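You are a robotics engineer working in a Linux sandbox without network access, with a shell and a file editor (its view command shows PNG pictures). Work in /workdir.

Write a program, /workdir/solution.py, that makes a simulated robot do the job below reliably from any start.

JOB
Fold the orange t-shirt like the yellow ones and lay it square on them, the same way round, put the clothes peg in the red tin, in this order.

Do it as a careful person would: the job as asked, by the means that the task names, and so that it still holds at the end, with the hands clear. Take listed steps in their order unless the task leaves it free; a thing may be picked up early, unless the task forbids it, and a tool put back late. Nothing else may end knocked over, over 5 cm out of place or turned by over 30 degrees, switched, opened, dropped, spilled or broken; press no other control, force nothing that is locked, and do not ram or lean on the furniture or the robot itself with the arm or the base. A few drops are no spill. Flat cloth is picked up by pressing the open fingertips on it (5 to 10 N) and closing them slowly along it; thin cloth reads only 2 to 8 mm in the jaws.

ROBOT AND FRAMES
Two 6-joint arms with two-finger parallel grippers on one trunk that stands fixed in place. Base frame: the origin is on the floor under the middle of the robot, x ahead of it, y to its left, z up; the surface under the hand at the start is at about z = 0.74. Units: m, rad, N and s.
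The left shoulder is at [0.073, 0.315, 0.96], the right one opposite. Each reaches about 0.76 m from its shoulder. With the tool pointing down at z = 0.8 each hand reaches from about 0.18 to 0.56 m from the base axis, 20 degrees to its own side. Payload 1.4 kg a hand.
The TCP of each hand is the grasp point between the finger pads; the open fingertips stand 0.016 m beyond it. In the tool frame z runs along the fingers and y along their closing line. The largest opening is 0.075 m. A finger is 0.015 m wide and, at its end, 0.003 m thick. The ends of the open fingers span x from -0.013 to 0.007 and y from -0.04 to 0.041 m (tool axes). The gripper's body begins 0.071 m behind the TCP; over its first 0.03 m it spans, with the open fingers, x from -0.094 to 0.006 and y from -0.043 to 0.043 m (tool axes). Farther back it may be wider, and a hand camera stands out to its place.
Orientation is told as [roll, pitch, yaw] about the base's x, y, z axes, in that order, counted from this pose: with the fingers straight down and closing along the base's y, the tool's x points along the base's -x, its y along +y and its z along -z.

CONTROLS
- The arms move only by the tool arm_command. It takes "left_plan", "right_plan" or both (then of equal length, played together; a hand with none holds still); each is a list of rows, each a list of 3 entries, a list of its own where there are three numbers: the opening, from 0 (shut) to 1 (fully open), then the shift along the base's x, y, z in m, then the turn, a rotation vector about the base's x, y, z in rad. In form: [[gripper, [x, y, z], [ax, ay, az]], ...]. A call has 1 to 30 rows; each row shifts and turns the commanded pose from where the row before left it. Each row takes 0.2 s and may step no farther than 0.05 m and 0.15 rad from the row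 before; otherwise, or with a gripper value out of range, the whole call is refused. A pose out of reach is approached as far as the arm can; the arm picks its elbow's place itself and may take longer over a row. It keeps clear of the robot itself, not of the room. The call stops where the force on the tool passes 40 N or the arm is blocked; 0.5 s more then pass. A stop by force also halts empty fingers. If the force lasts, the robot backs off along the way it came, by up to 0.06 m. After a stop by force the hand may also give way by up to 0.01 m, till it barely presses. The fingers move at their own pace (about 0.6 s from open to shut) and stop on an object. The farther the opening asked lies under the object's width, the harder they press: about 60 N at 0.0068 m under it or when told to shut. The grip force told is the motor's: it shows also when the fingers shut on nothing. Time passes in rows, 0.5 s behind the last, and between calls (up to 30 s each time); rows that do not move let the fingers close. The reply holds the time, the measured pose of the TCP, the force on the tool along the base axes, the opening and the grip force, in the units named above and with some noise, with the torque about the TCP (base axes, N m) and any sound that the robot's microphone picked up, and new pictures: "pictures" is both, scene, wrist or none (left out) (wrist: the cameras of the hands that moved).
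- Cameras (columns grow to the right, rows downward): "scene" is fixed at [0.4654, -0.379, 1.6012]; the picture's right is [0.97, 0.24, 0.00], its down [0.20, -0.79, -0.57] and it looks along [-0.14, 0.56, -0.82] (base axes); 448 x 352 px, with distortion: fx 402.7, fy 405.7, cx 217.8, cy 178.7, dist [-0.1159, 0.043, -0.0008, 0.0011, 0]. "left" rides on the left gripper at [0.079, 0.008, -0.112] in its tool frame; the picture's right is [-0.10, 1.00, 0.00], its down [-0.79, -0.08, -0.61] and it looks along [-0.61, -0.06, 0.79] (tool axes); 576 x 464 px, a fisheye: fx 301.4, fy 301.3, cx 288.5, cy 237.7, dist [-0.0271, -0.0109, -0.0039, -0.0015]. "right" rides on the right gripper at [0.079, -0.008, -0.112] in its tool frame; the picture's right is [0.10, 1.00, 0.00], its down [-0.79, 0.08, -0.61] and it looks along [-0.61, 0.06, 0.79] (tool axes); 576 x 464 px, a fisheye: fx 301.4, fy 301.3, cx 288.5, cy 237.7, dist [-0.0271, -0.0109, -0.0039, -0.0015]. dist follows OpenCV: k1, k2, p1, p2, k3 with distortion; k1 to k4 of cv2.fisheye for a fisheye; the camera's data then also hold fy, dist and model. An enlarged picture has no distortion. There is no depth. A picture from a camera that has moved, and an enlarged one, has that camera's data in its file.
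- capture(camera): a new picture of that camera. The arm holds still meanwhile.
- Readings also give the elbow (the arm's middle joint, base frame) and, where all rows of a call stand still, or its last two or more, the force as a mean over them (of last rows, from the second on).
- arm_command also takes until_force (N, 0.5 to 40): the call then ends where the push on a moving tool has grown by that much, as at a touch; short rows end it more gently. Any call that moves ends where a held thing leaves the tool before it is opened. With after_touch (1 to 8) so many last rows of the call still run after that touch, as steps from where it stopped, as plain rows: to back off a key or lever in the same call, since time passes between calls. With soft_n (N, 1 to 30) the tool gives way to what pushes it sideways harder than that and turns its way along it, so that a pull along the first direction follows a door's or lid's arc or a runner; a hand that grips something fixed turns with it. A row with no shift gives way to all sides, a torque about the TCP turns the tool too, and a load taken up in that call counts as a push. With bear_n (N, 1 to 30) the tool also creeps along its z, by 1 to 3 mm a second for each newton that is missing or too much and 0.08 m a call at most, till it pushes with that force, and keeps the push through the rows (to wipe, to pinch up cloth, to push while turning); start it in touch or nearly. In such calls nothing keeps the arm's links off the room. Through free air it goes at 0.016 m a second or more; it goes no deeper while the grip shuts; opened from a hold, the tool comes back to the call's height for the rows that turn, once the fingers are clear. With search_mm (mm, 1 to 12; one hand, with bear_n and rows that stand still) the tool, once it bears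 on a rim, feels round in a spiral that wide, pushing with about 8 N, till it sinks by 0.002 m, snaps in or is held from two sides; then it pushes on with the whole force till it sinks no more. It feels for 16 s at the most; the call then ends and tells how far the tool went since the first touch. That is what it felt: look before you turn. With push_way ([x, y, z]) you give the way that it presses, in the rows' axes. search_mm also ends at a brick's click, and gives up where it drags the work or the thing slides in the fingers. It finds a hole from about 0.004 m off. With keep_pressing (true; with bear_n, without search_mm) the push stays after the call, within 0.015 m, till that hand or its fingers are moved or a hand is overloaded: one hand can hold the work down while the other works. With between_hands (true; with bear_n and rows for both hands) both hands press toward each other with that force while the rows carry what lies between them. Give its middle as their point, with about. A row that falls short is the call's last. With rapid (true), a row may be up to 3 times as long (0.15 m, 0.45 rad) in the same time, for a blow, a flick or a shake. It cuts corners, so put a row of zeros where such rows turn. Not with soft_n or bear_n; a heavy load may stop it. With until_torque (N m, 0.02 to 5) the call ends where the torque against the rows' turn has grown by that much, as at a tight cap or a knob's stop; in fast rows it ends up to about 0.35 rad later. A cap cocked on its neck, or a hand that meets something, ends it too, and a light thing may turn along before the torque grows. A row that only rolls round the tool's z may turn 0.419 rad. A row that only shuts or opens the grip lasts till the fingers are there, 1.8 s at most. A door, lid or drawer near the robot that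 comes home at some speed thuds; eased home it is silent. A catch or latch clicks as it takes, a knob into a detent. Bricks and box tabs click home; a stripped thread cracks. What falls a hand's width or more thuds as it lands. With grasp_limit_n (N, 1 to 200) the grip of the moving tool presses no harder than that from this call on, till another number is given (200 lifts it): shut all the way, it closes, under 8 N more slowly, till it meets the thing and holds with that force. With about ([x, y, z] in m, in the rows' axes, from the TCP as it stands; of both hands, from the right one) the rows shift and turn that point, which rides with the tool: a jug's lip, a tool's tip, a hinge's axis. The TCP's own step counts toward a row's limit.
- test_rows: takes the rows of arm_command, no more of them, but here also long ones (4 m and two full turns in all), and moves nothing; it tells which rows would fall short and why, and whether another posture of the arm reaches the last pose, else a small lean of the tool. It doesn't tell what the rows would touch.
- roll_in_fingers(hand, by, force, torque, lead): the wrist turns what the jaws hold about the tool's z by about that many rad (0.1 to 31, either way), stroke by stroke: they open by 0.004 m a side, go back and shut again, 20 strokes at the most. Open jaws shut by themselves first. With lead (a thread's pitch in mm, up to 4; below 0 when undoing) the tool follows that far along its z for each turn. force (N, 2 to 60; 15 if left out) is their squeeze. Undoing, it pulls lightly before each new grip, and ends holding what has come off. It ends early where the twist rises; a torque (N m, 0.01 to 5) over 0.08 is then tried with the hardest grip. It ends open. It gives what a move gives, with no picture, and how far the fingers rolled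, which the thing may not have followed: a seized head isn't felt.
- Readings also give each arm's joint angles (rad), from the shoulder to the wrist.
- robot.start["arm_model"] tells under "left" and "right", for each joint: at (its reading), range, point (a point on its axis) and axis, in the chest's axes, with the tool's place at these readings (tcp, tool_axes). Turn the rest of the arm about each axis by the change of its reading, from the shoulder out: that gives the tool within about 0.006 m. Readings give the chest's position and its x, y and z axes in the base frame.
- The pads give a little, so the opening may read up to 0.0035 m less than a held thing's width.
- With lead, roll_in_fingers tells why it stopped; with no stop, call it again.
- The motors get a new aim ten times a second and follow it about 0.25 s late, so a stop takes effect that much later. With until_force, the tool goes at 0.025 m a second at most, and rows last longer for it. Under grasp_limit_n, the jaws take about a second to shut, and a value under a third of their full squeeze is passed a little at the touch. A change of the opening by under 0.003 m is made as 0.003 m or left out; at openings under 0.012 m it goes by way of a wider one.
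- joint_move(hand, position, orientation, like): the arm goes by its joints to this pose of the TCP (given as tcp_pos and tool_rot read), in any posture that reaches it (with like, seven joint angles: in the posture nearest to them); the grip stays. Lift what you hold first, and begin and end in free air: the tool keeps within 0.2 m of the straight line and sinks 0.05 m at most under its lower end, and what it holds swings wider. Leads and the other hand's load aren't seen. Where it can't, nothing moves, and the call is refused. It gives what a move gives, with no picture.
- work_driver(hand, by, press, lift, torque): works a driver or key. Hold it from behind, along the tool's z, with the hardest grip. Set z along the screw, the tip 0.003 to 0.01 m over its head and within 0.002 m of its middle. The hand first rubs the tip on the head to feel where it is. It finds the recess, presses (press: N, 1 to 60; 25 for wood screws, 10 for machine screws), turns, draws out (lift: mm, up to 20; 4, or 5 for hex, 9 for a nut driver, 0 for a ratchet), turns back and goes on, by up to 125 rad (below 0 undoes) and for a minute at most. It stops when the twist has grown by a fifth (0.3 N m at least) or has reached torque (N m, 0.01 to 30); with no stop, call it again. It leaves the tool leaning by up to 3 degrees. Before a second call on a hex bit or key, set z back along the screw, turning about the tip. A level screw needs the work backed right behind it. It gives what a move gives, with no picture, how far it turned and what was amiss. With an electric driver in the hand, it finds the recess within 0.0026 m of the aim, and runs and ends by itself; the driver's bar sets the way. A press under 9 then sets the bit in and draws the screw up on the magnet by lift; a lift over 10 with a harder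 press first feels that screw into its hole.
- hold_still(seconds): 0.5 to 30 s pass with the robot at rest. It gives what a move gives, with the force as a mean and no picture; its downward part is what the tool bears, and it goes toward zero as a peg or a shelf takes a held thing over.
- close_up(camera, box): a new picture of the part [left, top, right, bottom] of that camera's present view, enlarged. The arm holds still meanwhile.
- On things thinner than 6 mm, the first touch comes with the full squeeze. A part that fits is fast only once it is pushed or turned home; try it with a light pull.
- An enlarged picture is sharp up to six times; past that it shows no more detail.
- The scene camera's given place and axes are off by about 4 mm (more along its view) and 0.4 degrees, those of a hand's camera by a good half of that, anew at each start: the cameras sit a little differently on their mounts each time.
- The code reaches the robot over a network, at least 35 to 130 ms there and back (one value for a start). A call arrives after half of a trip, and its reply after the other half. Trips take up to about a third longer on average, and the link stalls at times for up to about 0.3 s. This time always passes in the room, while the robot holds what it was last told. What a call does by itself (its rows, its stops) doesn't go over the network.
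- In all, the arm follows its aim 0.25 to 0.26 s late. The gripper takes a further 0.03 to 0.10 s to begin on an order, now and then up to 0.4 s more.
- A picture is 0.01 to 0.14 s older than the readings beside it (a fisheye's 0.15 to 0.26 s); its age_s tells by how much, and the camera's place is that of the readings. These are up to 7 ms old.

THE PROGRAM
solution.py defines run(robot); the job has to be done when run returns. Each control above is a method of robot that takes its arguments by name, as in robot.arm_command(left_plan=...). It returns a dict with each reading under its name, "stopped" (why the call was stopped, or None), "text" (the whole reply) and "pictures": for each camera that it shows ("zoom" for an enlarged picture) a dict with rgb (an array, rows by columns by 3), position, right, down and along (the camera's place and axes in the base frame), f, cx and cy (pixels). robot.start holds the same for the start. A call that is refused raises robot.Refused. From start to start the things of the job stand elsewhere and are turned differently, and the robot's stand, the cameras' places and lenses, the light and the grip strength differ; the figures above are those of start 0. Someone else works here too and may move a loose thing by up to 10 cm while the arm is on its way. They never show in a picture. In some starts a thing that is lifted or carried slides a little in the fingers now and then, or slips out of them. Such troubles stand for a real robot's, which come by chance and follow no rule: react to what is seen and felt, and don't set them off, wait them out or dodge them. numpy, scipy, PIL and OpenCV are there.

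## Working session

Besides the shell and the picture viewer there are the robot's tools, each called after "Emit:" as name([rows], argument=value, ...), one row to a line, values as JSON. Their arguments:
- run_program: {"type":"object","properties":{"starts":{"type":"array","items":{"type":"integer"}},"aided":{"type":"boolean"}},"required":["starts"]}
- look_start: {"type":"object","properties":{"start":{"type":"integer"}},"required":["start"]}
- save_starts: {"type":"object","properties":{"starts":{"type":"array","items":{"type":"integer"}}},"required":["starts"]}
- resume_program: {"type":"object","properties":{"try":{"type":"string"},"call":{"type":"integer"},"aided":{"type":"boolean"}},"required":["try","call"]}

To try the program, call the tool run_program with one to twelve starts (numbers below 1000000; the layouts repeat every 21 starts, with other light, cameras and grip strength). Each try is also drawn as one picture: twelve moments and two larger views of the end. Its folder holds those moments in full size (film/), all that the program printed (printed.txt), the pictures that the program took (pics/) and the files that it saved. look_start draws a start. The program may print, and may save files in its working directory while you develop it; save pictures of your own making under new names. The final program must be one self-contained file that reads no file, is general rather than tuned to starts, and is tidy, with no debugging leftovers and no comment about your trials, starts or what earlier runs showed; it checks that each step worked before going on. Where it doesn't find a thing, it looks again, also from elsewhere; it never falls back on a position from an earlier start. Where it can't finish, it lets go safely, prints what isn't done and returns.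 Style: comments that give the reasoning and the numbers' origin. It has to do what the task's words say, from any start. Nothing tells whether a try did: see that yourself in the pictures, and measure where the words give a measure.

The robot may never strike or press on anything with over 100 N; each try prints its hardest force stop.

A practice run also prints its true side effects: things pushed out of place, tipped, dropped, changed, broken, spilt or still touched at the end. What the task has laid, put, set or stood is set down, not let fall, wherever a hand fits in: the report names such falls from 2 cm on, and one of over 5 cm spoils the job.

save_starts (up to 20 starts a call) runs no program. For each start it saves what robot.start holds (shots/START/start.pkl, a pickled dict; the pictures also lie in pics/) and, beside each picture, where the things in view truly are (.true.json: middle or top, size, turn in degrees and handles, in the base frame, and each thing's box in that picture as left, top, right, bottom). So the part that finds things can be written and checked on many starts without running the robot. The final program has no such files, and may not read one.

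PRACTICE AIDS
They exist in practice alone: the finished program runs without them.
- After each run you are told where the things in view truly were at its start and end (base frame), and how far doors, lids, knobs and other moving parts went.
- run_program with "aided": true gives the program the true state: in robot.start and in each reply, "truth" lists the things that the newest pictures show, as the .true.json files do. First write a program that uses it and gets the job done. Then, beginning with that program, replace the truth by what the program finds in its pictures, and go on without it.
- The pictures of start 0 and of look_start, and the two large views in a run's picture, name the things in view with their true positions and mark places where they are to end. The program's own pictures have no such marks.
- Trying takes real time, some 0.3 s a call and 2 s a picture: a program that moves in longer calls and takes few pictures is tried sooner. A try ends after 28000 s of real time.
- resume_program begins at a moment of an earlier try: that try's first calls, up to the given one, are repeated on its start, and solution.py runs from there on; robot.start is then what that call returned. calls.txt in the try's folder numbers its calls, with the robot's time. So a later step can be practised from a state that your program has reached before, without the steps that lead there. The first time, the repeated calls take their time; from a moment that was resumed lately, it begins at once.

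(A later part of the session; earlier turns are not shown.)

```bash
cd /workdir/dev/fin; cat a_core.py
```

```text
"""Fold the orange t-shirt, lay it on the yellow ones, then put the clothes peg in the red tin.

The yellow shirts lie face up, with their sides and their lower half folded under. The orange one
gets there in two movements, and stays face up throughout:

1. Both hands pinch it on the line of its left side fold and lift it until it hangs. Laid down with
   a swing to the right and back, it comes to lie on both its sides: a strip as wide as the pile.
2. Both hands pinch the strip across its middle and lift it, so that it hangs double. Its ends are
   set on the collar edge of the pile, and the fold is laid back to the opposite edge.

The arms are soft, and their readings are some degrees off. So every command allows for the joints'
friction, the readings are first calibrated on the outline of the flat shirt, and whatever a hand
is to touch is measured shortly before with a hand's camera.

Units are m, rad and N. A pose is (place of the fingertips, rotation matrix of the tool).
"""
from collections import namedtuple

import cv2
import numpy as np
from scipy import ndimage
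from scipy.optimize import least_squares
from scipy.spatial.transform import Rotation

HANDS = ('left', 'right')
UP = np.array([0.0, 0.0, 1.0])
TABLE = 0.74                            # height of the table top
DOWN = np.diag([-1.0, 1.0, -1.0])       # the tool with its fingers straight down
TIP = np.array([-0.003, 0.0, 0.014])    # middle of the fingers' ends, from the TCP in tool axes
LENS = np.array([0.082, 0.0, -0.126])   # the hand's camera, from the fingertips in tool axes


class Stuck(Exception):
    """A step has failed in a way that trying again will not mend."""


# ------------------------------------------------------------------------------------- geometry

def rot(vector):
    return Rotation.from_rotvec(vector).as_matrix()


def turn_between(start, end):
    """The rotation vector, in base axes, that takes one orientation to another."""
    return Rotation.from_matrix(end @ start.T).as_rotvec()


def blend(start, end, share):
    return rot(share * turn_between(start, end)) @ start


def tool(yaw=0.0, pitch=0.0, roll=0.0):
    """Orientation with the fingers swung ahead by pitch and to the left by roll, heading along yaw."""
    return rot([0, 0, yaw]) @ rot([0, -pitch, 0]) @ rot([roll, 0, 0]) @ DOWN


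def heading(angle):
    return np.array([np.cos(angle), np.sin(angle), 0.0])


def bearing(vector):
    return np.arctan2(vector[1], vector[0])


def level_length(vector):
    return np.hypot(vector[0], vector[1])


def steps(limit, step):
    """Values from -limit to limit, both included."""
    return np.arange(-limit, limit + step / 2, step)


def combinations(*axes):
    """All combinations of the given values, as one flat array for each axis."""
    return [axis.ravel() for axis in np.meshgrid(*axes, indexing='ij')]


class Frame:
    """A place and direction on the table: u runs along the direction, v to the left of it."""

    def __init__(self, origin, angle=0.0):
        self.origin = np.array([origin[0], origin[1], TABLE])
        self.angle = angle
        self.u, self.v = heading(angle), heading(angle + np.pi / 2)

    def at(self, u, v, height=0.0):
        return self.origin + u * self.u + v * self.v + height * UP

    def of(self, points):
        return np.array([(points - self.origin) @ self.u, (points - self.origin) @ self.v])

    def moved(self, u, v, turn=0.0):
        return Frame(self.at(u, v), self.angle + turn)


# -------------------------------------------------------------------------------- model of an arm

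# Sizes as in the robot's arm model: where the first joint stands, the second joint's offset from
# it, the three links, and the way from the fifth joint to the TCP in tool axes.
BASE = {'left': np.array([0.06, 0.3, 0.96]), 'right': np.array([0.06, -0.3, 0.96])}
OFFSET, UPPER, FORE, LINK = 0.02, 0.264, 0.2522, 0.074
WRIST = np.array([0.044, 0.0, 0.1663])
# Middle and half width of the three wrist joints' ranges, less 0.03 rad at either stop.
WRIST_MIDDLE, WRIST_RANGE = np.array([-0.24, 0.0, 0.0]), np.array([1.54, 1.54, 2.06])
# Measured on the arm: each joint's stiffness in N m/rad, and how far its own weight pulls it down.
STIFFNESS = np.array([80.0, 80.0, 80.0, 10.0, 10.0, 10.0])
SAG = np.array([0.0, 0.004, 0.004, 0.0, 0.0, 0.0])
BREAKAWAY = 0.006   # travel of a joint over which its friction builds up or changes its sign


def forward(hand, q):
    """TCP and orientation at these joint angles."""
    out = heading(q[0])
    upper, fore, link = np.cumsum(q[1:4])

    def ray(slope):
        return np.cos(slope) * out + np.sin(slope) * UP

    z = np.cos(q[4]) * ray(link) + np.sin(q[4]) * np.cross(UP, out)
    below = ray(link - np.pi / 2)
    x = np.cos(q[5]) * below + np.sin(q[5]) * np.cross(z, below)
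    R = np.stack([x, np.cross(z, x), z], 1)
    wrist = BASE[hand] + OFFSET * out + UPPER * ray(upper) + FORE * ray(fore) + LINK * ray(link)
    return wrist + R @ WRIST, R


def inverse(hand, tcp, R):
    """Joint angles, elbow up, and the span that the two long links must bridge. Takes arrays too."""
    wx, wy, wz = np.moveaxis(tcp - R @ WRIST - BASE[hand], -1, 0)
    x, z = R[..., 0], R[..., 2]
    base = np.arctan2(wy, wx)
    c, s = np.cos(base), np.sin(base)
    link = np.arctan2(z[..., 2], z[..., 0] * c + z[..., 1] * s)
    out, up = np.hypot(wx, wy) - OFFSET - LINK * np.cos(link), wz - LINK * np.sin(link)
    span = np.hypot(out, up)
    d = np.clip(span, 0.05, UPPER + FORE - 1e-6)
    upper = np.arctan2(up, out) + np.arccos((d * d + UPPER ** 2 - FORE ** 2) / (2 * d * UPPER))
    fore = np.arctan2(up, out) - np.arccos((d * d + FORE ** 2 - UPPER ** 2) / (2 * d * FORE))
    below = np.stack([np.sin(link) * c, np.sin(link) * s, -np.cos(link)], -1)
    q = [base, upper, fore - upper, (link - fore + np.pi) % (2 * np.pi) - np.pi,
         np.arcsin(np.clip(z[..., 1] * c - z[..., 0] * s, -1, 1)),
         np.arctan2((np.cross(below, x) * z).sum(-1), (below * x).sum(-1))]
    return np.stack(q, -1), span


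def angles_for(hand, tip, R):
    return inverse(hand, tip - R @ TIP, R)[0]


def strain(hand, tip, R, spare):
    """How far a pose lies beyond the arm's reach less a spare length; 0.1 rad counts as 1 cm."""
    q, span = inverse(hand, tip - R @ TIP, R)
    wrist = 0.1 * (abs(q[..., 3:] - WRIST_MIDDLE) - WRIST_RANGE).max(-1)
    return np.maximum(0, spare + np.maximum.reduce([span - UPPER - FORE, 0.1 - span, wrist]))


def strain_rising(hand, tip, R, spare, rise):
    """The strain of a pose from which the hand has to rise straight up."""
    return np.maximum(strain(hand, tip, R, spare), strain(hand, tip + rise * UP, R, spare))


def lean(hand, tip, R, spare):
    """The orientation leant outward as little as it takes to bring the pose within reach."""
    axis = np.cross(tip - BASE[hand], UP)
    angles = np.arange(0, 1.6, 0.01)
    options = rot(angles[:, None] * axis / np.linalg.norm(axis)) @ R
    return options[np.argmin(strain(hand, tip, options, spare) + 0.004 * angles)]


def command(hand, q, drag):
    """The TCP pose to ask for, so that the joints come to rest at q.

    Friction stops each joint short of its aim by a dead band, measured by coming to one pose from
    both sides. drag tells for each joint, from -1 to 1, which way it is being pulled through it.
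    """
    dead_band = np.array([0.006, 0.016 + 0.016 * np.cos(q[1]), 0.017, 0.0255, 0.023, 0.023])
    return forward(hand, q + SAG + dead_band * drag)


def yield_under(hand, q, force):
    """How far beyond q the joints must be aimed for the fingertips to press down with this force."""
    def height(angles):
        tcp, R = forward(hand, angles)
        return (tcp + R @ TIP)[2]

    levers = np.array([(height(q + 1e-5 * axis) - height(q)) / 1e-5 for axis in np.eye(6)])
    return -force * levers / STIFFNESS


def hand_points(width):
    """Points on fingers, gripper body and camera, from the fingertips in tool axes."""
    fingers = [(x, side * (width / 2 + 0.004 + 0.4 * back), -back)
               for back in np.arange(0, 0.09, 0.012) for x in (0.01, -0.01 - 0.65 * back)
               for side in (1, -1)]
    body = [(x, y, z) for x in (0.01, -0.04, -0.092) for y in (-0.05, 0.05)
            for z in (-0.085, -0.115, -0.17)]
    camera = [LENS + (x, y, z) for x in (-0.017, 0.017) for y in (-0.025, 0.025) for z in (-0.022, 0.008)]
    return np.array(fingers + body + camera)


Block = namedtuple('Block', 'frame half_u half_v height')
PLATE = Block(Frame((0, 0)), 0.164, 0.436, 0.118)   # the plate that carries the arms


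def clash(tip, R, points, blocks):
    """How deep these points of the hand reach into any block; below 0, the gap. Takes arrays too."""
    places = tip[..., None, :] + points @ np.swapaxes(R, -1, -2)
    depths = []
    for block in blocks:
        u, v = block.frame.of(places)
        inside = [block.half_u - abs(u), block.half_v - abs(v), TABLE + block.height - places[..., 2]]
        depths.append(np.minimum.reduce(inside).max(-1))
    return np.maximum.reduce(depths)


# ------------------------------------------------------------------------------ arms and cameras

NARROW = 0.2    # an opening at which the fingers hide little from the hand's camera
AXES = ('right', 'down', 'along')


def corrected(pic, errors):
    """A hand's picture with its camera where it truly was.

    errors holds six offsets of the joints' readings, then the camera's shift and turn on its mount.
    """
    tcp_read, R_read = forward(pic['hand'], pic['q'])
    tcp, R = forward(pic['hand'], pic['q'] + errors[:6])
    turn = R @ rot(errors[9:]) @ R_read.T
    position = tcp + R @ (R_read.T @ (pic['position'] - tcp_read) + errors[6:9])
    return dict(pic, position=position, **{axis: turn @ pic[axis] for axis in AXES})


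class Rig:
    """The robot, moved by poses of the fingertips, with friction and reading errors allowed for."""

    def __init__(self, robot):
        self.robot, self.reply = robot, robot.start
        self.scene = robot.start['pictures']['scene']
        self.scene_grey = table_grey(self.scene)
        self.grip = dict.fromkeys(HANDS, NARROW)
        self.errors = {hand: np.zeros(12) for hand in HANDS}
        self.drag = {hand: np.zeros(6) for hand in HANDS}
        # Rows are steps from the commanded pose, which no reading tells, so it is tracked here.
        self.aim = {hand: command(hand, self.angles(hand), 0) for hand in HANDS}
        self.tracked = dict.fromkeys(HANDS, False)

    def reading(self, hand):
        """TCP and orientation as the robot reads them."""
        R = Rotation.from_euler('xyz', self.reply[hand + '_tool_rot']).as_matrix() @ DOWN
        return np.array(self.reply[hand + '_tcp_pos']), R

    def angles(self, hand):
        return inverse(hand, *self.reading(hand))[0]

    def pose(self, hand):
        """Where the fingertips truly are."""
        tcp, R = forward(hand, self.angles(hand) + self.errors[hand][:6])
        return tcp + R @ TIP, R

    def as_read(self, hand, pose, spare=0.014):
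        """What the readings will show once the hand truly has this pose."""
        tip = np.array(pose[0], float)
        q = angles_for(hand, tip, lean(hand, tip, pose[1], spare))
        tcp, R = forward(hand, q - self.errors[hand][:6])
        return tcp + R @ TIP, R

    def width(self, hand):
        return self.reply[hand + '_width']

    def stopped(self, why=''):
        return bool(self.reply['stopped']) and why in self.reply['stopped']

    def holds(self, hand, least):
        """Whether something at least this thick is between the shut fingers."""
        if self.stopped():
            self.reply = self.robot.hold_still(seconds=1.0)   # jaws that lost their thing shut first
        return self.width(hand) >= least

    def send(self, rows, drag=None, **options):
        """Play rows and follow the commanded pose. True if they ran to their end."""
        self.reply = self.robot.arm_command(**{hand + '_plan': rows[hand] for hand in rows}, **options)
        done = not self.stopped() and not any('out of reach' in name for name in self.reply)
        for hand in rows:
            self.grip[hand] = rows[hand][-1][0]
            tcp, R = self.aim[hand]
            for _, shift, turn in rows[hand]:
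                tcp, R = tcp + shift, rot(turn) @ R
            if not done:
                # A call that ends early leaves the measured pose as the commanded one.
                tcp, R = self.reading(hand)
                self.drag[hand], self.tracked[hand] = np.zeros(6), False
            elif drag:
                # Where the arm came to rest hints at the command too; leaning on that stops drift.
                hint = command(hand, self.angles(hand), drag[hand])
                trust = 0.6 if self.tracked[hand] else 1.0
                tcp, R = tcp + trust * (hint[0] - tcp), blend(R, hint[1], trust)
                self.drag[hand], self.tracked[hand] = drag[hand], True
            self.aim[hand] = tcp, R
        if self.stopped('passed its limit'):
            raise Stuck('a hand has met something in its way')
        return done

    def follow(self, ways, speed, spare, **options):
        """Go in straight lines through poses given as readings, the hands in step."""
        q = {hand: self.angles(hand) for hand in ways}
        starts = {hand: (tcp + R @ TIP, R) for hand in ways for tcp, R in [self.reading(hand)]}
        aim, drag, rows = dict(self.aim), dict(self.drag), {hand: [] for hand in ways}
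        for poses in zip(*ways.values()):
            ends = {hand: (tip, lean(hand, tip, R, spare)) for hand, (tip, R) in zip(ways, poses)}
            # A row lasts 0.2 s; 0.65 rad/s is about as fast as rows may turn.
            seconds = max(max(np.linalg.norm(ends[hand][0] - tip) / speed,
                              np.linalg.norm(turn_between(R, ends[hand][1])) / 0.65)
                          for hand, (tip, R) in starts.items())
            count = max(1, int(np.ceil(seconds / 0.2)))
            for share in np.arange(1, count + 1) / count:
                moves = {}
                for hand, (tip, R) in starts.items():
                    tip = tip + share * (ends[hand][0] - tip)
                    new = angles_for(hand, tip, lean(hand, tip, blend(R, ends[hand][1], share), spare))
                    drag[hand] = np.clip(drag[hand] + (new - q[hand]) / BREAKAWAY, -1, 1)
                    tcp, R = command(hand, new, drag[hand])
                    moves[hand] = tcp - aim[hand][0], turn_between(aim[hand][1], R)
                    q[hand], aim[hand] = new, (tcp, R)
                # Steps that leaning or friction has made too long for one row are split.
                parts = 1 + int(max(max(np.linalg.norm(shift) / 0.049, np.linalg.norm(turn) / 0.148)
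                                    for shift, turn in moves.values()))
                for hand, (shift, turn) in moves.items():
                    rows[hand] += [[self.grip[hand], (shift / parts).tolist(), (turn / parts).tolist()]] * parts
            starts = ends
        total = max(map(len, rows.values()))
        return all(self.send({hand: rows[hand][first:first + 30] for hand in ways},
                             drag if first + 30 >= total else None, **options)
                   for first in range(0, total, 30))

    def move(self, speed=0.22, within=None, **ways):
        """Take each hand named through its list of poses.

        A hand that ends farther than within from its last pose is sent there again, and so is one
        that a stop or the end of its reach has left 2 cm short.
        """
        spare = 0.014
        ways = {hand: [self.as_read(hand, pose, spare) for pose in way] for hand, way in ways.items()}
        done = self.follow(ways, speed, spare)
        for _ in range(2):
            limit = within if done else within or 0.02
            if limit is None or self.stopped('left the tool'):
                return
            off = {hand: way[-1:] for hand, way in ways.items() for tcp, R in [self.reading(hand)]
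                   if np.linalg.norm(tcp + R @ TIP - way[-1][0]) > limit}
            if not off:
                return
            spare += 0 if done else 0.01
            done = self.follow(off, min(speed, 0.1), spare)

    def move_both(self, pairs, speed):
        self.move(speed, left=[pair[0] for pair in pairs], right=[pair[1] for pair in pairs])

    def press(self, force, **poses):
        """Set the fingertips down at these poses, then let the joints' own springs press them on."""
        rows, drag = {}, {}
        for hand, pose in poses.items():
            q = angles_for(hand, *self.as_read(hand, pose))
            beyond = yield_under(hand, q, force)
            arriving = np.clip(self.drag[hand] + (q - self.angles(hand)) / BREAKAWAY, -1, 1)
            drag[hand] = np.clip(arriving + beyond / 0.01, -1, 1)
            (tcp, R), rows[hand] = self.aim[hand], []
            # Two rows come down, four build up the push.
            for part, push in ((0.5, 0), (1, 0), (1, 0.25), (1, 0.5), (1, 0.75), (1, 1)):
                goal = command(hand, q + push * beyond, arriving + push * (drag[hand] - arriving))
                shift, turn = part * (goal[0] - tcp), part * turn_between(R, goal[1])
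                rows[hand].append([self.grip[hand], shift.tolist(), turn.tolist()])
                tcp, R = tcp + shift, rot(turn) @ R
        if self.send(rows):
            self.drag.update(drag)

    def jaws(self, hands, openings, sink=0.0, **options):
        """Run the jaws through these openings, a row each, sinking by so much in every row."""
        rows = [[float(opening), [0, 0, -sink], [0, 0, 0]] for opening in openings]
        return self.send(dict.fromkeys(hands, rows), **options)

    def look(self, hand):
        """A picture from this hand's camera."""
        # The arm trails its command and the picture its readings, by about 0.25 s each.
        self.reply = self.robot.hold_still(seconds=0.7)
        pic = self.robot.capture(camera=hand)['pictures'][hand]
        pic = corrected(dict(pic, hand=hand, q=self.angles(hand), width=self.width(hand)), self.errors[hand])
        return dict(pic, grey=table_grey(pic))

    def overview(self, xs, ys):
        """An enlarged picture of this part of the table from the scene camera."""
        corners = project(self.scene, np.array([(x, y, TABLE) for x in xs for y in ys]))
        size = np.array(self.scene['rgb'].shape[1::-1])
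        low = np.clip(corners.min(0), 0, size - 20)
        high = np.clip(corners.max(0), low + 20, size)
        reply = self.robot.close_up(camera='scene', box=[int(edge) for edge in (*low, *high)])
        return dict(reply['pictures']['zoom'], grey=self.scene_grey)
```

```bash
cd /workdir/dev/fin; cat b_vision.py; cat w1.py; cat w2.py
```

```text
# --------------------------------------------------------------------------------------- seeing

def project(pic, points):
    """Pixels (column, row) of points in the base frame; far outside for what is out of view."""
    x, y, z = ((points - pic['position']) @ pic[axis] for axis in AXES)
    if pic.get('model') == 'fisheye':
        radius = np.maximum(np.hypot(x, y), 1e-9)
        angle = np.arctan2(radius, z)
        seen = angle < 1.15     # the rim of the fisheye's image circle
        scale = angle * (1 + sum(k * angle ** (2 * i + 2) for i, k in enumerate(pic['dist']))) / radius
        u, v = x * scale, y * scale
    else:
        seen = z > 0.01
        u, v = x / np.maximum(z, 0.01), y / np.maximum(z, 0.01)
        if pic.get('model') == 'radial':
            k1, k2, p1, p2, k3 = pic['dist']
            r2 = u * u + v * v
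            seen &= r2 < 1.2    # farther out the polynomial folds back into the picture
            gain = 1 + k1 * r2 + k2 * r2 ** 2 + k3 * r2 ** 3
            u, v = (u * gain + 2 * p1 * u * v + p2 * (r2 + 2 * u * u),
                    v * gain + 2 * p2 * u * v + p1 * (r2 + 2 * v * v))
    pixels = np.stack([pic['f'] * u + pic['cx'], pic.get('fy', pic['f']) * v + pic['cy']], -1)
    return np.where(seen[..., None], pixels, -1e4)


def fisheye_rays(pic):
    """The direction in which each pixel of a hand's picture looks, in the camera's own axes."""
    row, column = np.indices(pic['rgb'].shape[:2])
    x, y = (column - pic['cx']) / pic['f'], (row - pic['cy']) / pic['fy']
    angle = radius = np.maximum(np.hypot(x, y), 1e-9)
    for _ in range(6):
        angle = radius / (1 + sum(k * angle ** (2 * i + 2) for i, k in enumerate(pic['dist'])))
    return np.stack([x * np.sin(angle) / radius, y * np.sin(angle) / radius, np.cos(angle)], -1)


def plan_view(pic, frame, height, us, vs, cell=0.002):
    """The picture as seen from straight above, true for things at this height over the table.

    Gives the colours (black where out of view) and each cell's u and v in the frame.
    """
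    u, v = np.meshgrid(np.arange(*us, cell), np.arange(*vs, cell), indexing='ij')
    pixels = project(pic, frame.at(u[..., None], v[..., None], height)).astype(np.float32)
    return cv2.remap(pic['rgb'], pixels[..., 0], pixels[..., 1], cv2.INTER_LINEAR), u, v


def table_grey(pic):
    """The colour of the bare table. Judging colours against it cancels light and colour cast."""
    rgb = plan_view(pic, Frame((0, 0)), 0, (0.22, 0.78), (-0.45, 0.43), 0.01)[0].reshape(-1, 3)
    dull = rgb[(np.ptp(rgb, axis=1) < 0.33 * rgb.max(1)) & (rgb.max(1) > 50)]
    return np.median(dull, 0) if len(dull) else np.full(3, 128.0)


def tones(pic, rgb):
    """Hue in degrees (red is 0), saturation, brightness (the table's is 1) and glare of colours.

    Glare is where red is overexposed, which makes a warm colour read yellower, paler and darker.
    """
    hsv = cv2.cvtColor((rgb / pic['grey']).astype(np.float32), cv2.COLOR_RGB2HSV)
    return (hsv[..., 0] + 60) % 360 - 60, hsv[..., 1], hsv[..., 2], rgb[..., 0] > 245


def largest(mask):
    """The largest patch of a mask, without specks and with its holes (prints, seams) filled."""
    labels, count = ndimage.label(ndimage.binary_opening(mask))
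    if not count:
        return np.zeros_like(mask)
    return ndimage.binary_fill_holes(labels == 1 + np.argmax(np.bincount(labels.ravel())[1:]))


# The limits of the colours enclose each thing's tones, in light and in shade, for all three cameras.

def orange(hue, sat, light, glare):
    return (hue > 14) & (hue < 38 + 8 * glare) & (sat > 0.27 - 0.05 * glare) & (light > 0.6)


def yellow_top(hue, sat, light, glare):
    """Yellow that faces the sky: the pile's sides are darker, and would widen its outline."""
    mask = (hue > 37) & (hue < 75 + 15 * glare) & (sat > 0.16 - 0.06 * glare) & (light > 0.9)
    patch = largest(mask)
    if not patch.any():
        return patch
    return ndimage.binary_opening(mask & (light > 0.8 * np.percentile(light[patch], 70)), iterations=2)


def wood(hue, sat, light, glare):
    """Being the brightest thing on the table, wood in glare can be plain white."""
    return (glare | (hue > 22) & (hue < 44) & (sat > 0.15)) & (sat < 0.45) & (light > 1.05)


def red(hue, sat, light, glare):
    return (hue > -18) & (hue < 14) & (sat > 0.35)


def mirrored(half):
    return np.array(half + [(u, -v) for u, v in half[-2:0:-1]])


# Outlines and sizes are measured on the things themselves. A garment's u points to its collar; the
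# flat shirt's origin is the middle of its hem, the pile's its centre.
Garment = namedtuple('Garment', 'colour height outline')
SHIRT = Garment(orange, 0.003, mirrored([(0, 0), (0, 0.167), (0.266, 0.167), (0.248, 0.203), (0.343, 0.26),
                                         (0.412, 0.147), (0.453, 0.054), (0.439, 0)]))
PILE = Garment(yellow_top, 0.04, mirrored([(-0.108, 0), (-0.108, 0.075), (-0.096, 0.087), (0.085, 0.087),
                                           (0.097, 0.075), (0.108, 0.054), (0.098, 0.03), (0.098, 0)]))
PILE_SIZE, PILE_TOP = np.array([0.229, 0.189]), 0.042
Box = namedtuple('Box', 'colour length width height')
PEG = Box(wood, 0.084, 0.017, 0.015)
TIN = Box(red, 0.14, 0.10, 0.04)

# misfit is about 0.1 for a thing in plain view. Up to GOOD its place can be worked with; up to
# ROUGH it is partly hidden, and tells only where to look next.
Fit = namedtuple('Fit', 'frame misfit')
GOOD, ROUGH = 0.22, 0.6


def match(pic, garment, guess, centre, radius, shift, turns, area, cell=0.002, pull=0.0):
    """Slide and turn a garment's outline, within a radius round a point of it, onto the picture.

    Its colour counts for a place and any other against it; dark cells may be the arm in front of
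    it, and count for neither. pull favours the guess along edges that fix nothing. The misfit is
    what lies on the wrong side of the outline, plus what is lacking of the area that should show.
    """
    half, slide = int(radius / cell), int(shift / cell)
    shape = np.zeros((2 * (half + slide) + 1,) * 2, np.float32)
    corners = (garment.outline - centre)[:, ::-1] / cell + half + slide
    cv2.fillPoly(shape, [(corners * 16).round().astype(np.int32)], 1, shift=4)
    offsets = np.arange(-slide, slide + 1) * cell
    span = (-half * cell, (half + 0.5) * cell)
    best_score, best = -np.inf, None
    for turn in turns:
        frame = guess.moved(*centre, turn)
        rgb, u, v = plan_view(pic, frame, garment.height, span, span, cell)
        hue, sat, light, glare = tones(pic, rgb)
        votes = np.where(garment.colour(hue, sat, light, glare), 1.0, -1.0 * (light > 0.5))
        votes = (votes * (np.hypot(u, v) < radius) * cell ** 2).astype(np.float32)
        scores = cv2.matchTemplate(shape, votes, cv2.TM_CCORR)
        scores = scores - pull * (offsets[:, None] ** 2 + offsets ** 2 + (radius * turn) ** 2)
        i, j = np.unravel_index(scores.argmax(), scores.shape)
        if scores[i, j] > best_score:
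            inside = shape[i:i + 2 * half + 1, j:j + 2 * half + 1] > 0
            wrong = abs(votes[inside == (votes < 0)]).sum()
            lacking = max(0.0, area - votes[inside & (votes > 0)].sum())
            best_score = scores[i, j]
            best = Fit(frame.moved(-offsets[i] - centre[0], -offsets[j] - centre[1]), (wrong + lacking) / area)
    return best


def fit_shirt(pic):
    """The flat shirt, sought coarsely over the middle of the table and then finely."""
    middle = (0.22, 0)
    rough = match(pic, SHIRT, Frame((0.25, -0.14)), middle, 0.45, 0.2, steps(0.7, 0.05), 0.14, cell=0.006)
    return match(pic, SHIRT, rough.frame, middle, 0.33, 0.02, steps(0.05, 0.01), 0.14)


def fit_pile(pic, near):
    """The top of the yellow pile, sought coarsely round a place and then finely."""
    rough = match(pic, PILE, Frame(near.origin), (0, 0), 0.3, 0.16, steps(0.6, 0.1), 0.033, cell=0.006)
    return match(pic, PILE, rough.frame, (0, 0), 0.17, 0.02, steps(0.1, 0.01), 0.033)


def footprint(pic, box, near, radius):
    """Where things of a box's colour and height stand, in 1 mm cells round a place, with u and v.

    An upright convex thing covers its footprint both in the plan view of the table and in that of
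    its top, and nothing else in both, however slanting the camera's view.
    """
    mask, span = True, (-radius, radius)
    for height in (0, box.height):
        rgb, u, v = plan_view(pic, near, height, span, span, 0.001)
        patches = ndimage.binary_closing(ndimage.binary_opening(box.colour(*tones(pic, rgb))), iterations=3)
        mask = mask & ndimage.binary_fill_holes(patches)
    return mask, u, v


def box_fits(pic, box, near, radius):
    """The patches of a box's colour on the table; 0.12 m of difference in size is a misfit of 1."""
    mask = footprint(pic, box, near, radius)[0].astype(np.uint8)
    for contour in cv2.findContours(mask, cv2.RETR_EXTERNAL, cv2.CHAIN_APPROX_SIMPLE)[0]:
        cells = cv2.boxPoints(cv2.minAreaRect(contour)) * 0.001 - radius
        corners = near.at(cells[:, 1:], cells[:, :1])
        short, long = sorted((corners[1] - corners[0], corners[2] - corners[1]), key=level_length)
        misfit = np.hypot(level_length(long) - box.length, level_length(short) - box.width) / 0.12
        x, y, _ = corners.mean(0)
        if misfit < ROUGH and x < 0.79 and y < 0.49:    # beyond that is the railing
            yield Fit(Frame((x, y), bearing(long)), misfit)


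def best_of(fits):
    return min(fits, key=lambda fit: fit.misfit, default=Fit(None, np.inf))


def fit_tin(pic, near, radius=0.2):
    return best_of(box_fits(pic, TIN, near, radius))


def fit_peg(pic, near, radius=0.2):
    def between_slats(frame):
        """The bright gaps of the railing can pass for a peg; being upright, they point at the camera."""
        sight = frame.origin - pic['position']
        at_edge = frame.origin[0] > 0.75 or frame.origin[1] > 0.43
        return at_edge and abs(sight @ frame.v) < 0.35 * abs(sight @ frame.u)

    def on_bare_table(frame):
        """Unlike a pale corner of something larger, the peg has darker grey on most sides."""
        rgb, u, v = plan_view(pic, frame, PEG.height, (-0.07, 0.07), (-0.045, 0.045), 0.001)
        hue, sat, light, glare = tones(pic, rgb)
        own = wood(hue, sat, light, glare) & (abs(u) < 0.05) & (abs(v) < PEG.width / 2)
        if not own.any():
            return False
        bare = (sat < 0.2) & (light > 0.45) & (light < 0.85 * np.median(light[own]))
        return bare[(abs(u) > 0.055) | (abs(v) > 0.022)].mean() > 0.55

    fits = box_fits(pic, PEG, near, radius)
    return best_of(fit for fit in fits if not between_slats(fit.frame) and on_bare_table(fit.frame))


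def edge_line(mask, along, across, span, end):
    """The straight line, across as a function of along, on the low (end 0) or high (-1) side of a mask."""
    rows = np.flatnonzero((along[:, 0] > span[0]) & (along[:, 0] < span[1]) & mask.any(1))
    if len(rows) < 10:
        return None
    a = along[rows, 0]
    b = np.array([across[row, mask[row]][end] for row in rows]) + (0.001 if end else -0.001)   # half a cell
    weights = np.ones(len(rows))
    for _ in range(6):
        line = np.poly1d(np.polyfit(a, b, 1, w=weights))
        weights = 1 / np.hypot(1, (b - line(a)) / 0.003)    # bulges of over 3 mm count less
    return line


def fit_strip(pic, guess):
    """Frame (from the middle of the hem), length and width of the shirt with its sides folded under."""
    rgb, u, v = plan_view(pic, guess, 0.006, (-0.06, 0.52), (-0.2, 0.2))
    mask = largest(orange(*tones(pic, rgb)))
    right, left = (edge_line(mask, u, v, (0.03, 0.4), end) for end in (0, -1))
    if right is None:
        return None
    hem = edge_line(mask.T, v.T, u.T, (right(0) + 0.02, left(0) - 0.02), 0)
    if hem is None:
        return None
    middle = (right + left) / 2
    start = hem(middle(0))
    return guess.moved(start, middle(0), np.arctan(middle[1])), u[mask].max() - start, (left - right)(0.22)


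def lies_square(pic, pile):
    """Whether the folded shirt has the pile's size and lies on its edges."""
    rgb, u, v = plan_view(pic, pile, PILE_TOP + 0.015, (-0.2, 0.2), (-0.2, 0.2))
    mask = largest(orange(*tones(pic, rgb)))
    if not mask.any():
        return False
    # The 1st and 99th percentiles pass over the collar's tips; they span 98 % of a rectangle.
    edges = np.percentile([u[mask], v[mask]], [1, 99], axis=1) / 0.98
    misses = np.r_[edges[0] + PILE_SIZE / 2, edges[1] - PILE_SIZE / 2, edges[1] - edges[0] - PILE_SIZE]
    return abs(misses).max() < 0.025 + 0.01     # the job's limit, and what the measure may be off by


def peg_in_tin(pic, tin):
    """Whether the peg shows through the tin's opening, with no part of it out over the rim."""
    rgb, u, v = plan_view(pic, tin, TIN.height, (-0.11, 0.11), (-0.09, 0.09), 0.001)
    hue, sat, light, glare = tones(pic, rgb)
    # Inside the tin the wood may lie in shade, and is tinged by the red walls.
    mask = (hue > 18) & (hue < 60) & (sat > 0.15) & (light > 0.8) | glare & (sat < 0.2)
    labels = ndimage.label(ndimage.binary_opening(mask))[0]
    within = (abs(u) < TIN.length / 2) & (abs(v) < TIN.width / 2)
    inside = np.bincount(labels[within], minlength=labels.max() + 1)[1:] * 1e-6
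    whole = np.bincount(labels.ravel())[1:] * 1e-6
    # The near wall may hide most of the peg.
    return ((inside > 0.25 * PEG.length * PEG.width) & (inside > 0.95 * whole)).any()


# ---------------------------------------------------------------------------------- calibration

# The usual size of the errors, in the order of corrected(). The joints' add up to the 2 to 6 degrees
# by which a hand is off, most of it in the soft wrist; the mount's are 2 mm and a quarter degree.
USUAL_ERRORS = np.r_[np.radians([0.45, 0.7, 0.8, 1.3, 1.3, 2.3]), [0.002] * 3, [0.004] * 3]


def shirt_edge_rays(pic):
    """Rays, in the camera's axes, to where a hand's picture shows the shirt's edge on the table."""
    own = fisheye_rays(pic)
    rays = own @ np.array([pic[axis] for axis in AXES])
    rgb = cv2.GaussianBlur(pic['rgb'], (0, 0), 0.8)
    # Edges made by the fingers, the gripper's body or the black corners are not the shirt's. They
    # are found where each ray passes the plane of the fingers' near side, 11 mm off their middle.
    tcp, R = forward(pic['hand'], pic['q'])
    lens, in_tool = (pic['position'] - tcp) @ R - TIP, rays @ R
    _, y, z = np.moveaxis(lens + in_tool * (0.011 - lens[0]) / np.minimum(in_tool[..., :1], -1e-3), -1, 0)
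    behind_tips = z < 0.008
    hidden = behind_tips & (abs(y) < pic['width'] / 2 + 0.012 - 0.4 * z) | (z < -0.05) | (rgb.max(2) < 12)
    mask = ndimage.binary_fill_holes(largest(orange(*tones(pic, rgb)) & ~hidden) | hidden & behind_tips)
    edge = mask & ~ndimage.binary_erosion(mask, border_value=1) & ~ndimage.binary_dilation(hidden, iterations=6)
    return own[edge & (rays[..., 2] < -0.4)][::6]   # flatter rays tell little about places on the table


def outline_distance(points, outline):
    sides, offsets = np.roll(outline, -1, 0) - outline, points[:, None] - outline
    share = np.clip((offsets * sides).sum(2) / (sides * sides).sum(1), 0, 1)
    return np.linalg.norm(offsets - share[..., None] * sides, axis=2).min(1)


def solve_errors(pics, guess):
    """Both arms' errors and the shirt's frame that put its edges, in all pictures, on its outline.

    None if the pictures do not agree on one, as when the shirt has been moved between them.
    """
    views = [(pic, rays) for pic in pics for rays in [shirt_edge_rays(pic)] if len(rays) > 15]

    def unpack(x):
        errors = {'left': x[:12] * USUAL_ERRORS, 'right': x[12:24] * USUAL_ERRORS}
        return errors, guess.moved(0.01 * x[24], 0.01 * x[25], 0.02 * x[26])    # the guess's usual errors

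    def misses(x):
        """For each view, how far its rays pass from the outline, in units of 1 mm and one pixel."""
        errors, shirt = unpack(x)
        for pic, own in views:
            pic = corrected(pic, errors[pic['hand']])
            rays = own @ np.array([pic[axis] for axis in AXES])
            steep = np.maximum(-rays[:, 2], 0.1)
            lengths = (pic['position'][2] - TABLE - SHIRT.height) / steep
            points = shirt.of(pic['position'] + lengths[:, None] * rays).T
            yield outline_distance(points, SHIRT.outline) * steep / np.hypot(0.001, 0.0025 * lengths)

    def residuals(x, outlier):
        # Neighbouring rays err alike, so a view weighs only as much as 15 independent ones.
        return np.concatenate([x] + [outlier * np.sqrt(np.log1p((miss / outlier) ** 2) * 15 / len(miss))
                                     for miss in misses(x)])

    x = np.zeros(27)
    for outlier in (20, 6, 2):  # ever stricter, so that a rough start still finds the outline
        x = least_squares(residuals, x, args=(outlier,), max_nfev=25).x
    agreeing = [pic['hand'] for (pic, _), miss in zip(views, misses(x)) if np.median(miss) < 3]
    return unpack(x) if all(agreeing.count(hand) >= 4 for hand in HANDS) else None




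# ---- development wrapper
import builtins, pickle, inspect
KEPT = {}
def log(*a):
    with open('log.txt', 'a') as f: builtins.print(*a, file=f)
Frame.__repr__ = lambda s: f'F({s.origin[0]:.3f},{s.origin[1]:.3f},{np.degrees(s.angle):.1f})'
Fit.__repr__ = lambda s: f'{s.frame} m={s.misfit:.2f}'
def _where(): return [f'{f.function}:{f.lineno}' for f in inspect.stack()[2:] if f.function not in ('send','follow','move','<genexpr>','move_both','jaws','press','look_from','inner')][0]
_send = Rig.send
def send(s, rows, drag=None, **k):
    try: return _send(s, rows, drag, **k)
    finally:
        L = s.reply
        log(f"{L['time']:5.1f}", _where(), *[f"{h[0]}{(s.pose(h)[0]*1e3).round().astype(int).tolist()} r{np.degrees(L[h+'_tool_rot']).round().astype(int).tolist()} F{L[h+'_wrist_force'][2]} w{L[h+'_width']*1e3:.1f}".replace(', ', ',') for h in rows], L['stopped'] or '', *[f'!! {k[-20:]}: {v}' for k, v in L.items() if 'out of reach' in k or 'sound' in k])
Rig.send = send
def _spy(name, keep=False, show=lambda r: r):
    f = globals()[name]
    def inner(*a, **k):
        r = f(*a, **k); log('  ', name, show(r))
        if keep: KEPT.setdefault(name, []).append((a, r)); pickle.dump([(n, [[{'frame': (x.origin, x.angle)} if isinstance(x, Frame) else x for x in a if isinstance(x, (dict, Frame))] for a, r in v]) for n, v in KEPT.items()], open('kept.pkl', 'wb'))
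        return r
    globals()[name] = inner
for n in ('fit_shirt', 'fit_pile', 'plate_overlap'): _spy(n)
for n in ('fit_strip', 'lies_square', 'peg_in_tin', 'tin_is_there', 'fit_peg', 'fit_tin'): _spy(n, True)
_spy('solve_errors', show=lambda r: r and (r[1], [np.degrees(c[:6]).round(1).tolist() for c in r[0].values()]))
_spy('plan_release', show=lambda r: r[0].round(3))
_match = match
def match(*a, **k):
    r = _match(*a, **k)
    if k.get('pull'): log('   match', a[2], r)
    return r
_run = run
def run(robot):
    pickle.dump(robot.start.get('truth'), open('truth0.pkl', 'wb'))
    _run(robot)
    pickle.dump(robot.capture(camera='scene').get('truth'), open('truth1.pkl', 'wb'))


# ---- experiment: flat sleeve, shifted pinch
import random
VAR = random.SystemRandom().choice('PQ')
SHIFT = {'P': 0.0, 'Q': 0.01}[VAR]
EX = {'var': VAR}
def _tr(rig, tag):
    r = rig.robot.capture(camera='scene')
    EX.setdefault('pics', {})[tag, 'scene'] = r['pictures']['scene']
    for t in r.get('truth') or []:
        if 'orange' in t['name']: EX[tag] = t
    EX[tag + '_hands'] = [rig.pose(h) for h in HANDS]
    pickle.dump(EX, open('ex.pkl', 'wb'))
_tags = iter(['top', 'turn', 'hang', 'over'])
_cch = check_cloth_held
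def check_cloth_held(rig):
    _cch(rig); _tr(rig, next(_tags))
_lift, _lay, _los = lift_strip, lay_strip, lay_on_sides
def lay_on_sides(rig):
    r = _los(rig); _tr(rig, 'strip'); return r
def lift_strip(rig, strip, fold, reach):
    EX['strip_frame'] = (strip.origin, strip.angle); _lift(rig, strip.moved(0, SHIFT), fold, reach)
def lay_strip(rig, goal, last, reach):
    EX['goal'] = (goal.origin, goal.angle); _lay(rig, goal.moved(0, SHIFT), last, reach)
def stow_peg(rig, pile): raise Stuck('experiment: peg step left out')
```

```bash
cd /workdir/dev/fin; sed -n 255,280p c_steps.py; cat q4.py; cat v7.py; cat v6.py; python3 q4.py 34; python3 v7.py 34
```

```text
        if not rig.errors['left'].any():
            shirt = calibrate(rig, shirt)
        if shirt and take_up(rig, shirt):
            return lay_on_sides(rig)
        let_go(rig)
    raise Stuck('the shirt could not be taken up')


def measure_strip(rig, guess):
    """Check that the sides have gone under, and give the strip's frame and width."""
    for yaw, distance in ((guess.angle + np.pi / 2, 0.39), (guess.angle, 0.46)):
        found = fit_strip(look_from(rig, 'right', vantage('right', guess.at(0.21, 0), distance, yaw)), guess)
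        if found:
            strip, length, width = found
            # Still as long as the shirt, and as wide as the pile, each to within 4 cm.
            if abs(length - SHIRT.outline[:, 0].max()) < 0.04 and abs(width - PILE_SIZE[1]) < 0.04:
                return strip, width
    raise Stuck('the sides of the shirt have not folded under evenly')


# --------------------------------------------------------------- folding the strip onto the pile

TAUT = 0.004    # by this each hand moves out from its pinch, so that the fold stays straight


def strip_pair(frame, u, v, height, left_tilt, right_tilt, roll=0):
import sys,pickle,glob,re,os; sys.path.insert(0,'..')
from base import loadpic,save
from final import *
def sunpos(pic,F,h,us,vs,ulim):
    rgb,u,v=plan_view(pic,F,h,us,vs,0.001); hue,sat,light,glare=tones(pic,rgb); m=largest(orange(hue,sat,light,glare))
    s0=np.median(sat[m]); sun=largest(m&(sat<0.55*s0)&(light>0.9*np.median(light[m]))&(u>ulim[0])&(u<ulim[1]))
    return m,u,v,sun
if __name__=='__main__':
  for r in sys.argv[1:]:
    for d in sorted(glob.glob(f'/workdir/runs/{r}_start*')):
        K=dict(pickle.load(open(d+'/kept.pkl','rb'))); pic=K['fit_strip'][0][0]
        var=pickle.load(open(d+'/ex.pkl','rb'))['var'] if os.path.exists(d+'/ex.pkl') else '-'
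        m,u,v,sun=sunpos(pic,BENCH,0.008,(-0.08,0.48),(-0.26,0.08),(0.22,0.37))
        def e(x): i=int((x+0.08)*1e3); return v[i][m[i]].max()*1e3,v[i][m[i]].min()*1e3
        su,sv=u[sun].mean(),v[sun].mean()*1e3
        a=K['lies_square'][0]; M,U,V,S=sunpos(a[0],Frame(*a[1]['frame']),0.06,(-0.17,0.17),(-0.17,0.17),(-0.05,0.07)); far=M&(U>0); pv=V[S].mean()*1e3
        L,R=e(su+0.03)
        print(r,d[-3:],var,'hem %4.0f %4.0f'%e(0.01),' mid %4.0f %4.0f'%e(0.19),' sh %4.0f %4.0f'%(L,R),' sun %4.0f %4.0f'%(su*1e3,sv),' sunL %4.0f sunR %4.0f'%(L-sv,sv-R),' | packet L %4.0f R %4.0f w %4.0f sunL %4.0f sunR %4.0f'%(V[far].max()*1e3,V[far].min()*1e3,np.ptp(V[far])*1e3,V[far].max()*1e3-pv,pv-V[far].min()*1e3))
import sys,pickle,glob
from final import *
A=[]
for d in sorted(sum([glob.glob(f'/workdir/runs/{r}_start*') for r in sys.argv[1:]],[])):
    T=pickle.load(open(d+'/truth1.pkl','rb')); T0=pickle.load(open(d+'/truth0.pkl','rb'))
    y=max([t for t in T0+T if 'yellow' in t['name']],key=lambda t:t['centre'][2]); P=Frame(y['centre'],np.radians(y['yaw']+90)); o=[t for t in T if 'orange' in t['name']][0]
    if abs(P.angle)>1.5: P=Frame(y['centre'],P.angle+np.pi)
    B=P.of(np.array(o['corners'])).T*1e3; B=np.array([B[np.argmax(B@s)] for s in ((1,1),(1,-1),(-1,-1),(-1,1))])
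    row=np.r_[P.of(np.array(o['centre']))*1e3,P.of(np.array(o['neck']))*1e3,B.ravel(),P.of(np.array(o['own_corners']))[0].max()*1e3]; A.append(row)
    print(d[-3:],*['%5.0f'%x for x in row])
print('    centre      neck        far-left    far-right   near-right  near-left  own')
print('avg',*['%5.0f'%x for x in np.mean(A,0)]); print('sd ',*['%5.0f'%x for x in np.std(A,0)])
import sys,pickle,glob; sys.path.insert(0,'..')
from base import loadpic,save
from final import *
ims=[]
for d in sorted(glob.glob(f'/workdir/runs/{sys.argv[1]}_start*')):
    K=dict(pickle.load(open(d+'/kept.pkl','rb')))
    if 'lies_square' not in K: continue
    a=K['lies_square'][0]; F=Frame(*a[1]['frame'])
    rgb,u,v=plan_view(a[0],F,0.05,(-0.17,0.17),(-0.14,0.14),0.001); rgb=rgb[::-1,::-1].copy()
    cv2.rectangle(rgb,(140-95,170-115),(140+95,170+115),(0,255,255),1); cv2.putText(rgb,d[-3:],(3,14),0,0.5,(255,255,255),1); ims.append(rgb)
    try:
        T={t['name']:t for t in pickle.load(open(d+'/truth1.pkl','rb'))}; T0={t['name']:t for t in pickle.load(open(d+'/truth0.pkl','rb'))}
        y=T.get('folded yellow t-shirt') or T0['folded yellow t-shirt']; P=Frame(y['centre'],np.radians(y['yaw']+90)); o=T['orange t-shirt']
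        if abs(P.angle)>1.5: P=Frame(y['centre'],P.angle+np.pi)
        print(d[-3:],'c',(P.of(np.array(o['centre']))*1e3).round(),'neck',(P.of(np.array(o['neck']))*1e3).round(),'box',(P.of(np.array(o['corners'])).T*1e3).round().astype(int).tolist(),'own',(P.of(np.array(o['own_corners'])).T*1e3).round().astype(int).tolist(),o['top_z'])
    except Exception as e: print(d[-3:],repr(e))
ims+=[ims[0]*0]*(12-len(ims))
save('../o.png',np.vstack([np.hstack(ims[:6]),np.hstack(ims[6:])]))
    centre      neck        far-left    far-right   near-right  near-left  own
numpy/_core/fromnumeric.py:3860: RuntimeWarning: Mean of empty slice.
  return _methods._mean(a, axis=axis, dtype=dtype,
numpy/_core/_methods.py:144: RuntimeWarning: invalid value encountered in scalar divide
  ret = ret.dtype.type(ret / rcount)
Traceback (most recent call last):
  File "/workdir/dev/fin/v7.py", line 12, in <module>
    print('avg',*['%5.0f'%x for x in np.mean(A,0)]); print('sd ',*['%5.0f'%x for x in np.std(A,0)])
                                     ~~~~~~~^^^^^
TypeError: 'numpy.float64' object is not iterable
```

```bash
cd /workdir/runs; ls | tail -14; d=$(ls -d 034_start368); cat $d/log.txt | cut -c1-220 | head -120
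```

```text
033_start362
033_start364
034_start365
034_start366
034_start367
034_start368
034_start369
034_start370
034_start371
034_start372
034_start373
034_start374
034_start381
034_start383
  2.8 fold_sides:987 l[200,548,999] r[0,-4,57] F-2.8 w14.9 r[218,-524,928] r[-1,0,-52] F-1.2 w14.7 
   fit_shirt F(0.296,-0.253,23.5) m=0.04
  8.0 calibrate:890 r[457,-112,940] r[5,-14,-73] F-1.5 w14.7 
 12.1 calibrate:890 r[489,-162,941] r[3,-8,-2] F-2.2 w14.7 
 15.3 calibrate:890 r[590,-47,891] r[0,-33,21] F-2.3 w14.7 
 18.8 calibrate:890 r[476,-239,891] r[1,-41,69] F0.1 w14.7 
 22.3 calibrate:890 r[385,44,945] r[0,-17,73] F-3.1 w14.7 
 27.6 calibrate:894 r[220,-528,932] r[-1,-1,-51] F-0.8 w14.7 
 32.5 calibrate:890 l[454,-162,938] r[-30,-5,52] F-1.6 w14.9 
 36.3 calibrate:890 l[340,-66,893] r[-4,3,1] F0.1 w14.9 
 41.1 calibrate:890 l[511,-35,939] r[20,-19,-93] F0.6 w14.9 
 44.4 calibrate:890 l[507,39,888] r[5,-38,-111] F-1.7 w14.9 
 47.5 calibrate:890 l[316,128,942] r[0,-25,-86] F0.5 w14.9 
   solve_errors (F(0.292,-0.253,23.8), [[0.5, -0.5, 0.6, 0.9, -0.0, -0.0], [0.0, -0.6, 0.7, 0.9, 0.2, -4.9]])
 56.3 take_up:918 l[306,-150,859] r[-6,11,22] F-1.5 w40.9 r[502,-317,901] r[3,-27,-5] F-0.5 w41.8 
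   match F(0.292,-0.253,23.8) F(0.297,-0.255,23.8) m=0.17
 59.4 pinch:834 l[294,-169,765] r[-3,8,23] F0.9 w40.9 
 61.1 pinch:835 l[293,-166,746] r[-1,8,23] F8.6 w40.9 
 65.3 pinch:837 l[292,-166,745] r[-1,8,23] F8.7 w2.1 
 66.3 pinch:839 l[288,-161,753] r[0,9,23] F-1.7 w2.1 
 67.7 pinch:831 l[289,-161,754] r[-1,9,23] F0.0 w40.9 
 69.1 pinch:834 l[290,-164,762] r[-1,9,23] F0.1 w40.9 
 70.9 pinch:835 l[292,-166,746] r[-1,8,23] F10.6 w40.9 
 78.5 pinch:837 l[290,-163,745] r[-1,8,23] F11.6 w5.0 
 80.0 pinch:839 l[290,-165,754] r[-1,9,23] F-1.4 w3.4 
 81.8 take_up:934 l[279,-155,768] r[-29,19,19] F-2.5 w3.2 
 83.8 take_up:940 r[622,-44,881] r[3,-35,20] F-1.3 w41.8 
   match F(0.278,-0.259,23.8) F(0.252,-0.244,21.5) m=0.04
 87.1 pinch:834 r[594,-18,763] r[3,-30,19] F1.1 w41.8 
 88.9 pinch:835 r[594,-18,745] r[2,-30,21] F10.3 w41.8 
 92.3 pinch:837 r[594,-17,745] r[2,-30,21] F9.0 w3.4 
 93.3 pinch:839 r[590,-19,752] r[2,-29,20] F-1.6 w3.4 
 97.7 lay_on_sides:967 l[295,129,1066] r[-11,-16,-19] F1.7 w3.2 r[637,27,1084] r[44,-55,-37] F-2.0 w3.4 
102.2 lay_on_sides:974 l[248,-89,893] r[-26,14,-19] F0.1 w3.2 r[595,-204,893] r[3,-30,-9] F0.6 w3.4 
105.7 lay_on_sides:978 l[305,82,759] r[-1,14,-19] F1.3 w3.2 r[650,-31,762] r[10,-40,-14] F1.4 w3.4 
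106.7 lay_on_sides:980 l[304,83,756] r[-1,14,-19] F0.9 w26.2 r[658,-30,767] r[11,-42,-15] F2.3 w26.2 
112.5 park:759 l[191,552,1002] r[1,-2,57] F-2.8 w26.2 r[224,-528,935] r[-2,-2,-56] F-0.6 w26.2 
   fit_pile F(0.332,0.305,-2.3) m=0.08
117.8 locate:808 l[332,303,997] r[3,-1,-93] F-1.8 w15.1 
   fit_pile F(0.320,0.306,-2.3) m=0.05
123.5 measure_strip:1001 r[414,-67,1007] r[-12,-8,66] F-3.5 w26.2 
   fit_strip (F(0.257,0.038,-18.9), np.float64(0.4467846448319201), np.float64(0.18169305098157335))
   plate_overlap 0.0
128.8 lift_strip:1066 l[501,72,868] r[-1,-37,-109] F-2.1 w22.3 r[440,-119,873] r[4,-40,65] F2.2 w22.3 
130.8 pinch:834 l[480,29,766] r[-2,-38,-108] F1.5 w67.8 r[448,-75,762] r[6,-38,63] F0.9 w68.0 
133.1 pinch:835 l[480,30,748] r[-3,-38,-108] F8.6 w67.8 r[452,-75,748] r[4,-39,65] F7.9 w67.0 
142.5 pinch:837 l[484,28,748] r[-1,-38,-109] F8.8 w6.9 r[450,-74,748] r[4,-39,65] F11.1 w7.1 
143.4 pinch:839 l[481,29,755] r[-3,-38,-108] F-1.9 w6.7 r[449,-73,760] r[5,-39,64] F-1.5 w6.9 
147.2 lift_strip:1072 l[468,34,1033] r[14,-50,-117] F-1.7 w6.7 r[432,-72,1030] r[7,-50,63] F-1.7 w6.9 
   fit_pile F(0.334,0.304,-2.9) m=0.10
150.8 lay_strip:1085 l[465,352,1009] r[22,-53,-92] F-2.0 w6.5 r[453,239,1005] r[-9,-61,89] F-0.7 w6.7 
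156.0 lay_strip:1089 l[252,372,824] r[-11,-16,-87] F0.3 w6.3 r[246,261,830] r[13,-51,72] F1.2 w6.7 
162.0 lay_strip:1091 l[257,382,822] r[-10,-13,-88] F0.1 w30.4 r[246,262,830] r[13,-51,72] F2.7 w29.8 
164.3 lay_strip:1092 l[268,412,941] r[-3,-13,-80] F-2.4 w30.4 r[253,226,937] r[13,-49,72] F-2.4 w29.8 
170.2 fold_onto_pile:1127 l[267,362,940] r[0,7,-49] F-1.7 w30.4 r[216,-527,931] r[-2,1,-57] F-1.6 w29.8 
172.6 smooth_fold:1100 l[234,348,813] r[-1,20,-3] F1.1 w75.0 
174.3 smooth_fold:1101 l[242,349,791] r[0,17,-3] F3.8 w75.0 
175.7 smooth_fold:1102 l[247,350,861] r[0,16,-3] F-0.3 w75.0 
177.3 smooth_fold:1100 l[230,270,814] r[0,20,-3] F1.0 w75.0 
179.1 smooth_fold:1101 l[241,268,790] r[0,17,-3] F2.6 w75.0 
180.5 smooth_fold:1102 l[244,268,860] r[0,17,-3] F-1.6 w75.0 
183.9 fold_onto_pile:1132 l[317,307,996] r[4,0,-92] F-1.8 w75.0 
   lies_square True
191.0 park:759 l[201,548,1000] r[0,-4,56] F-2.1 w75.0 
```

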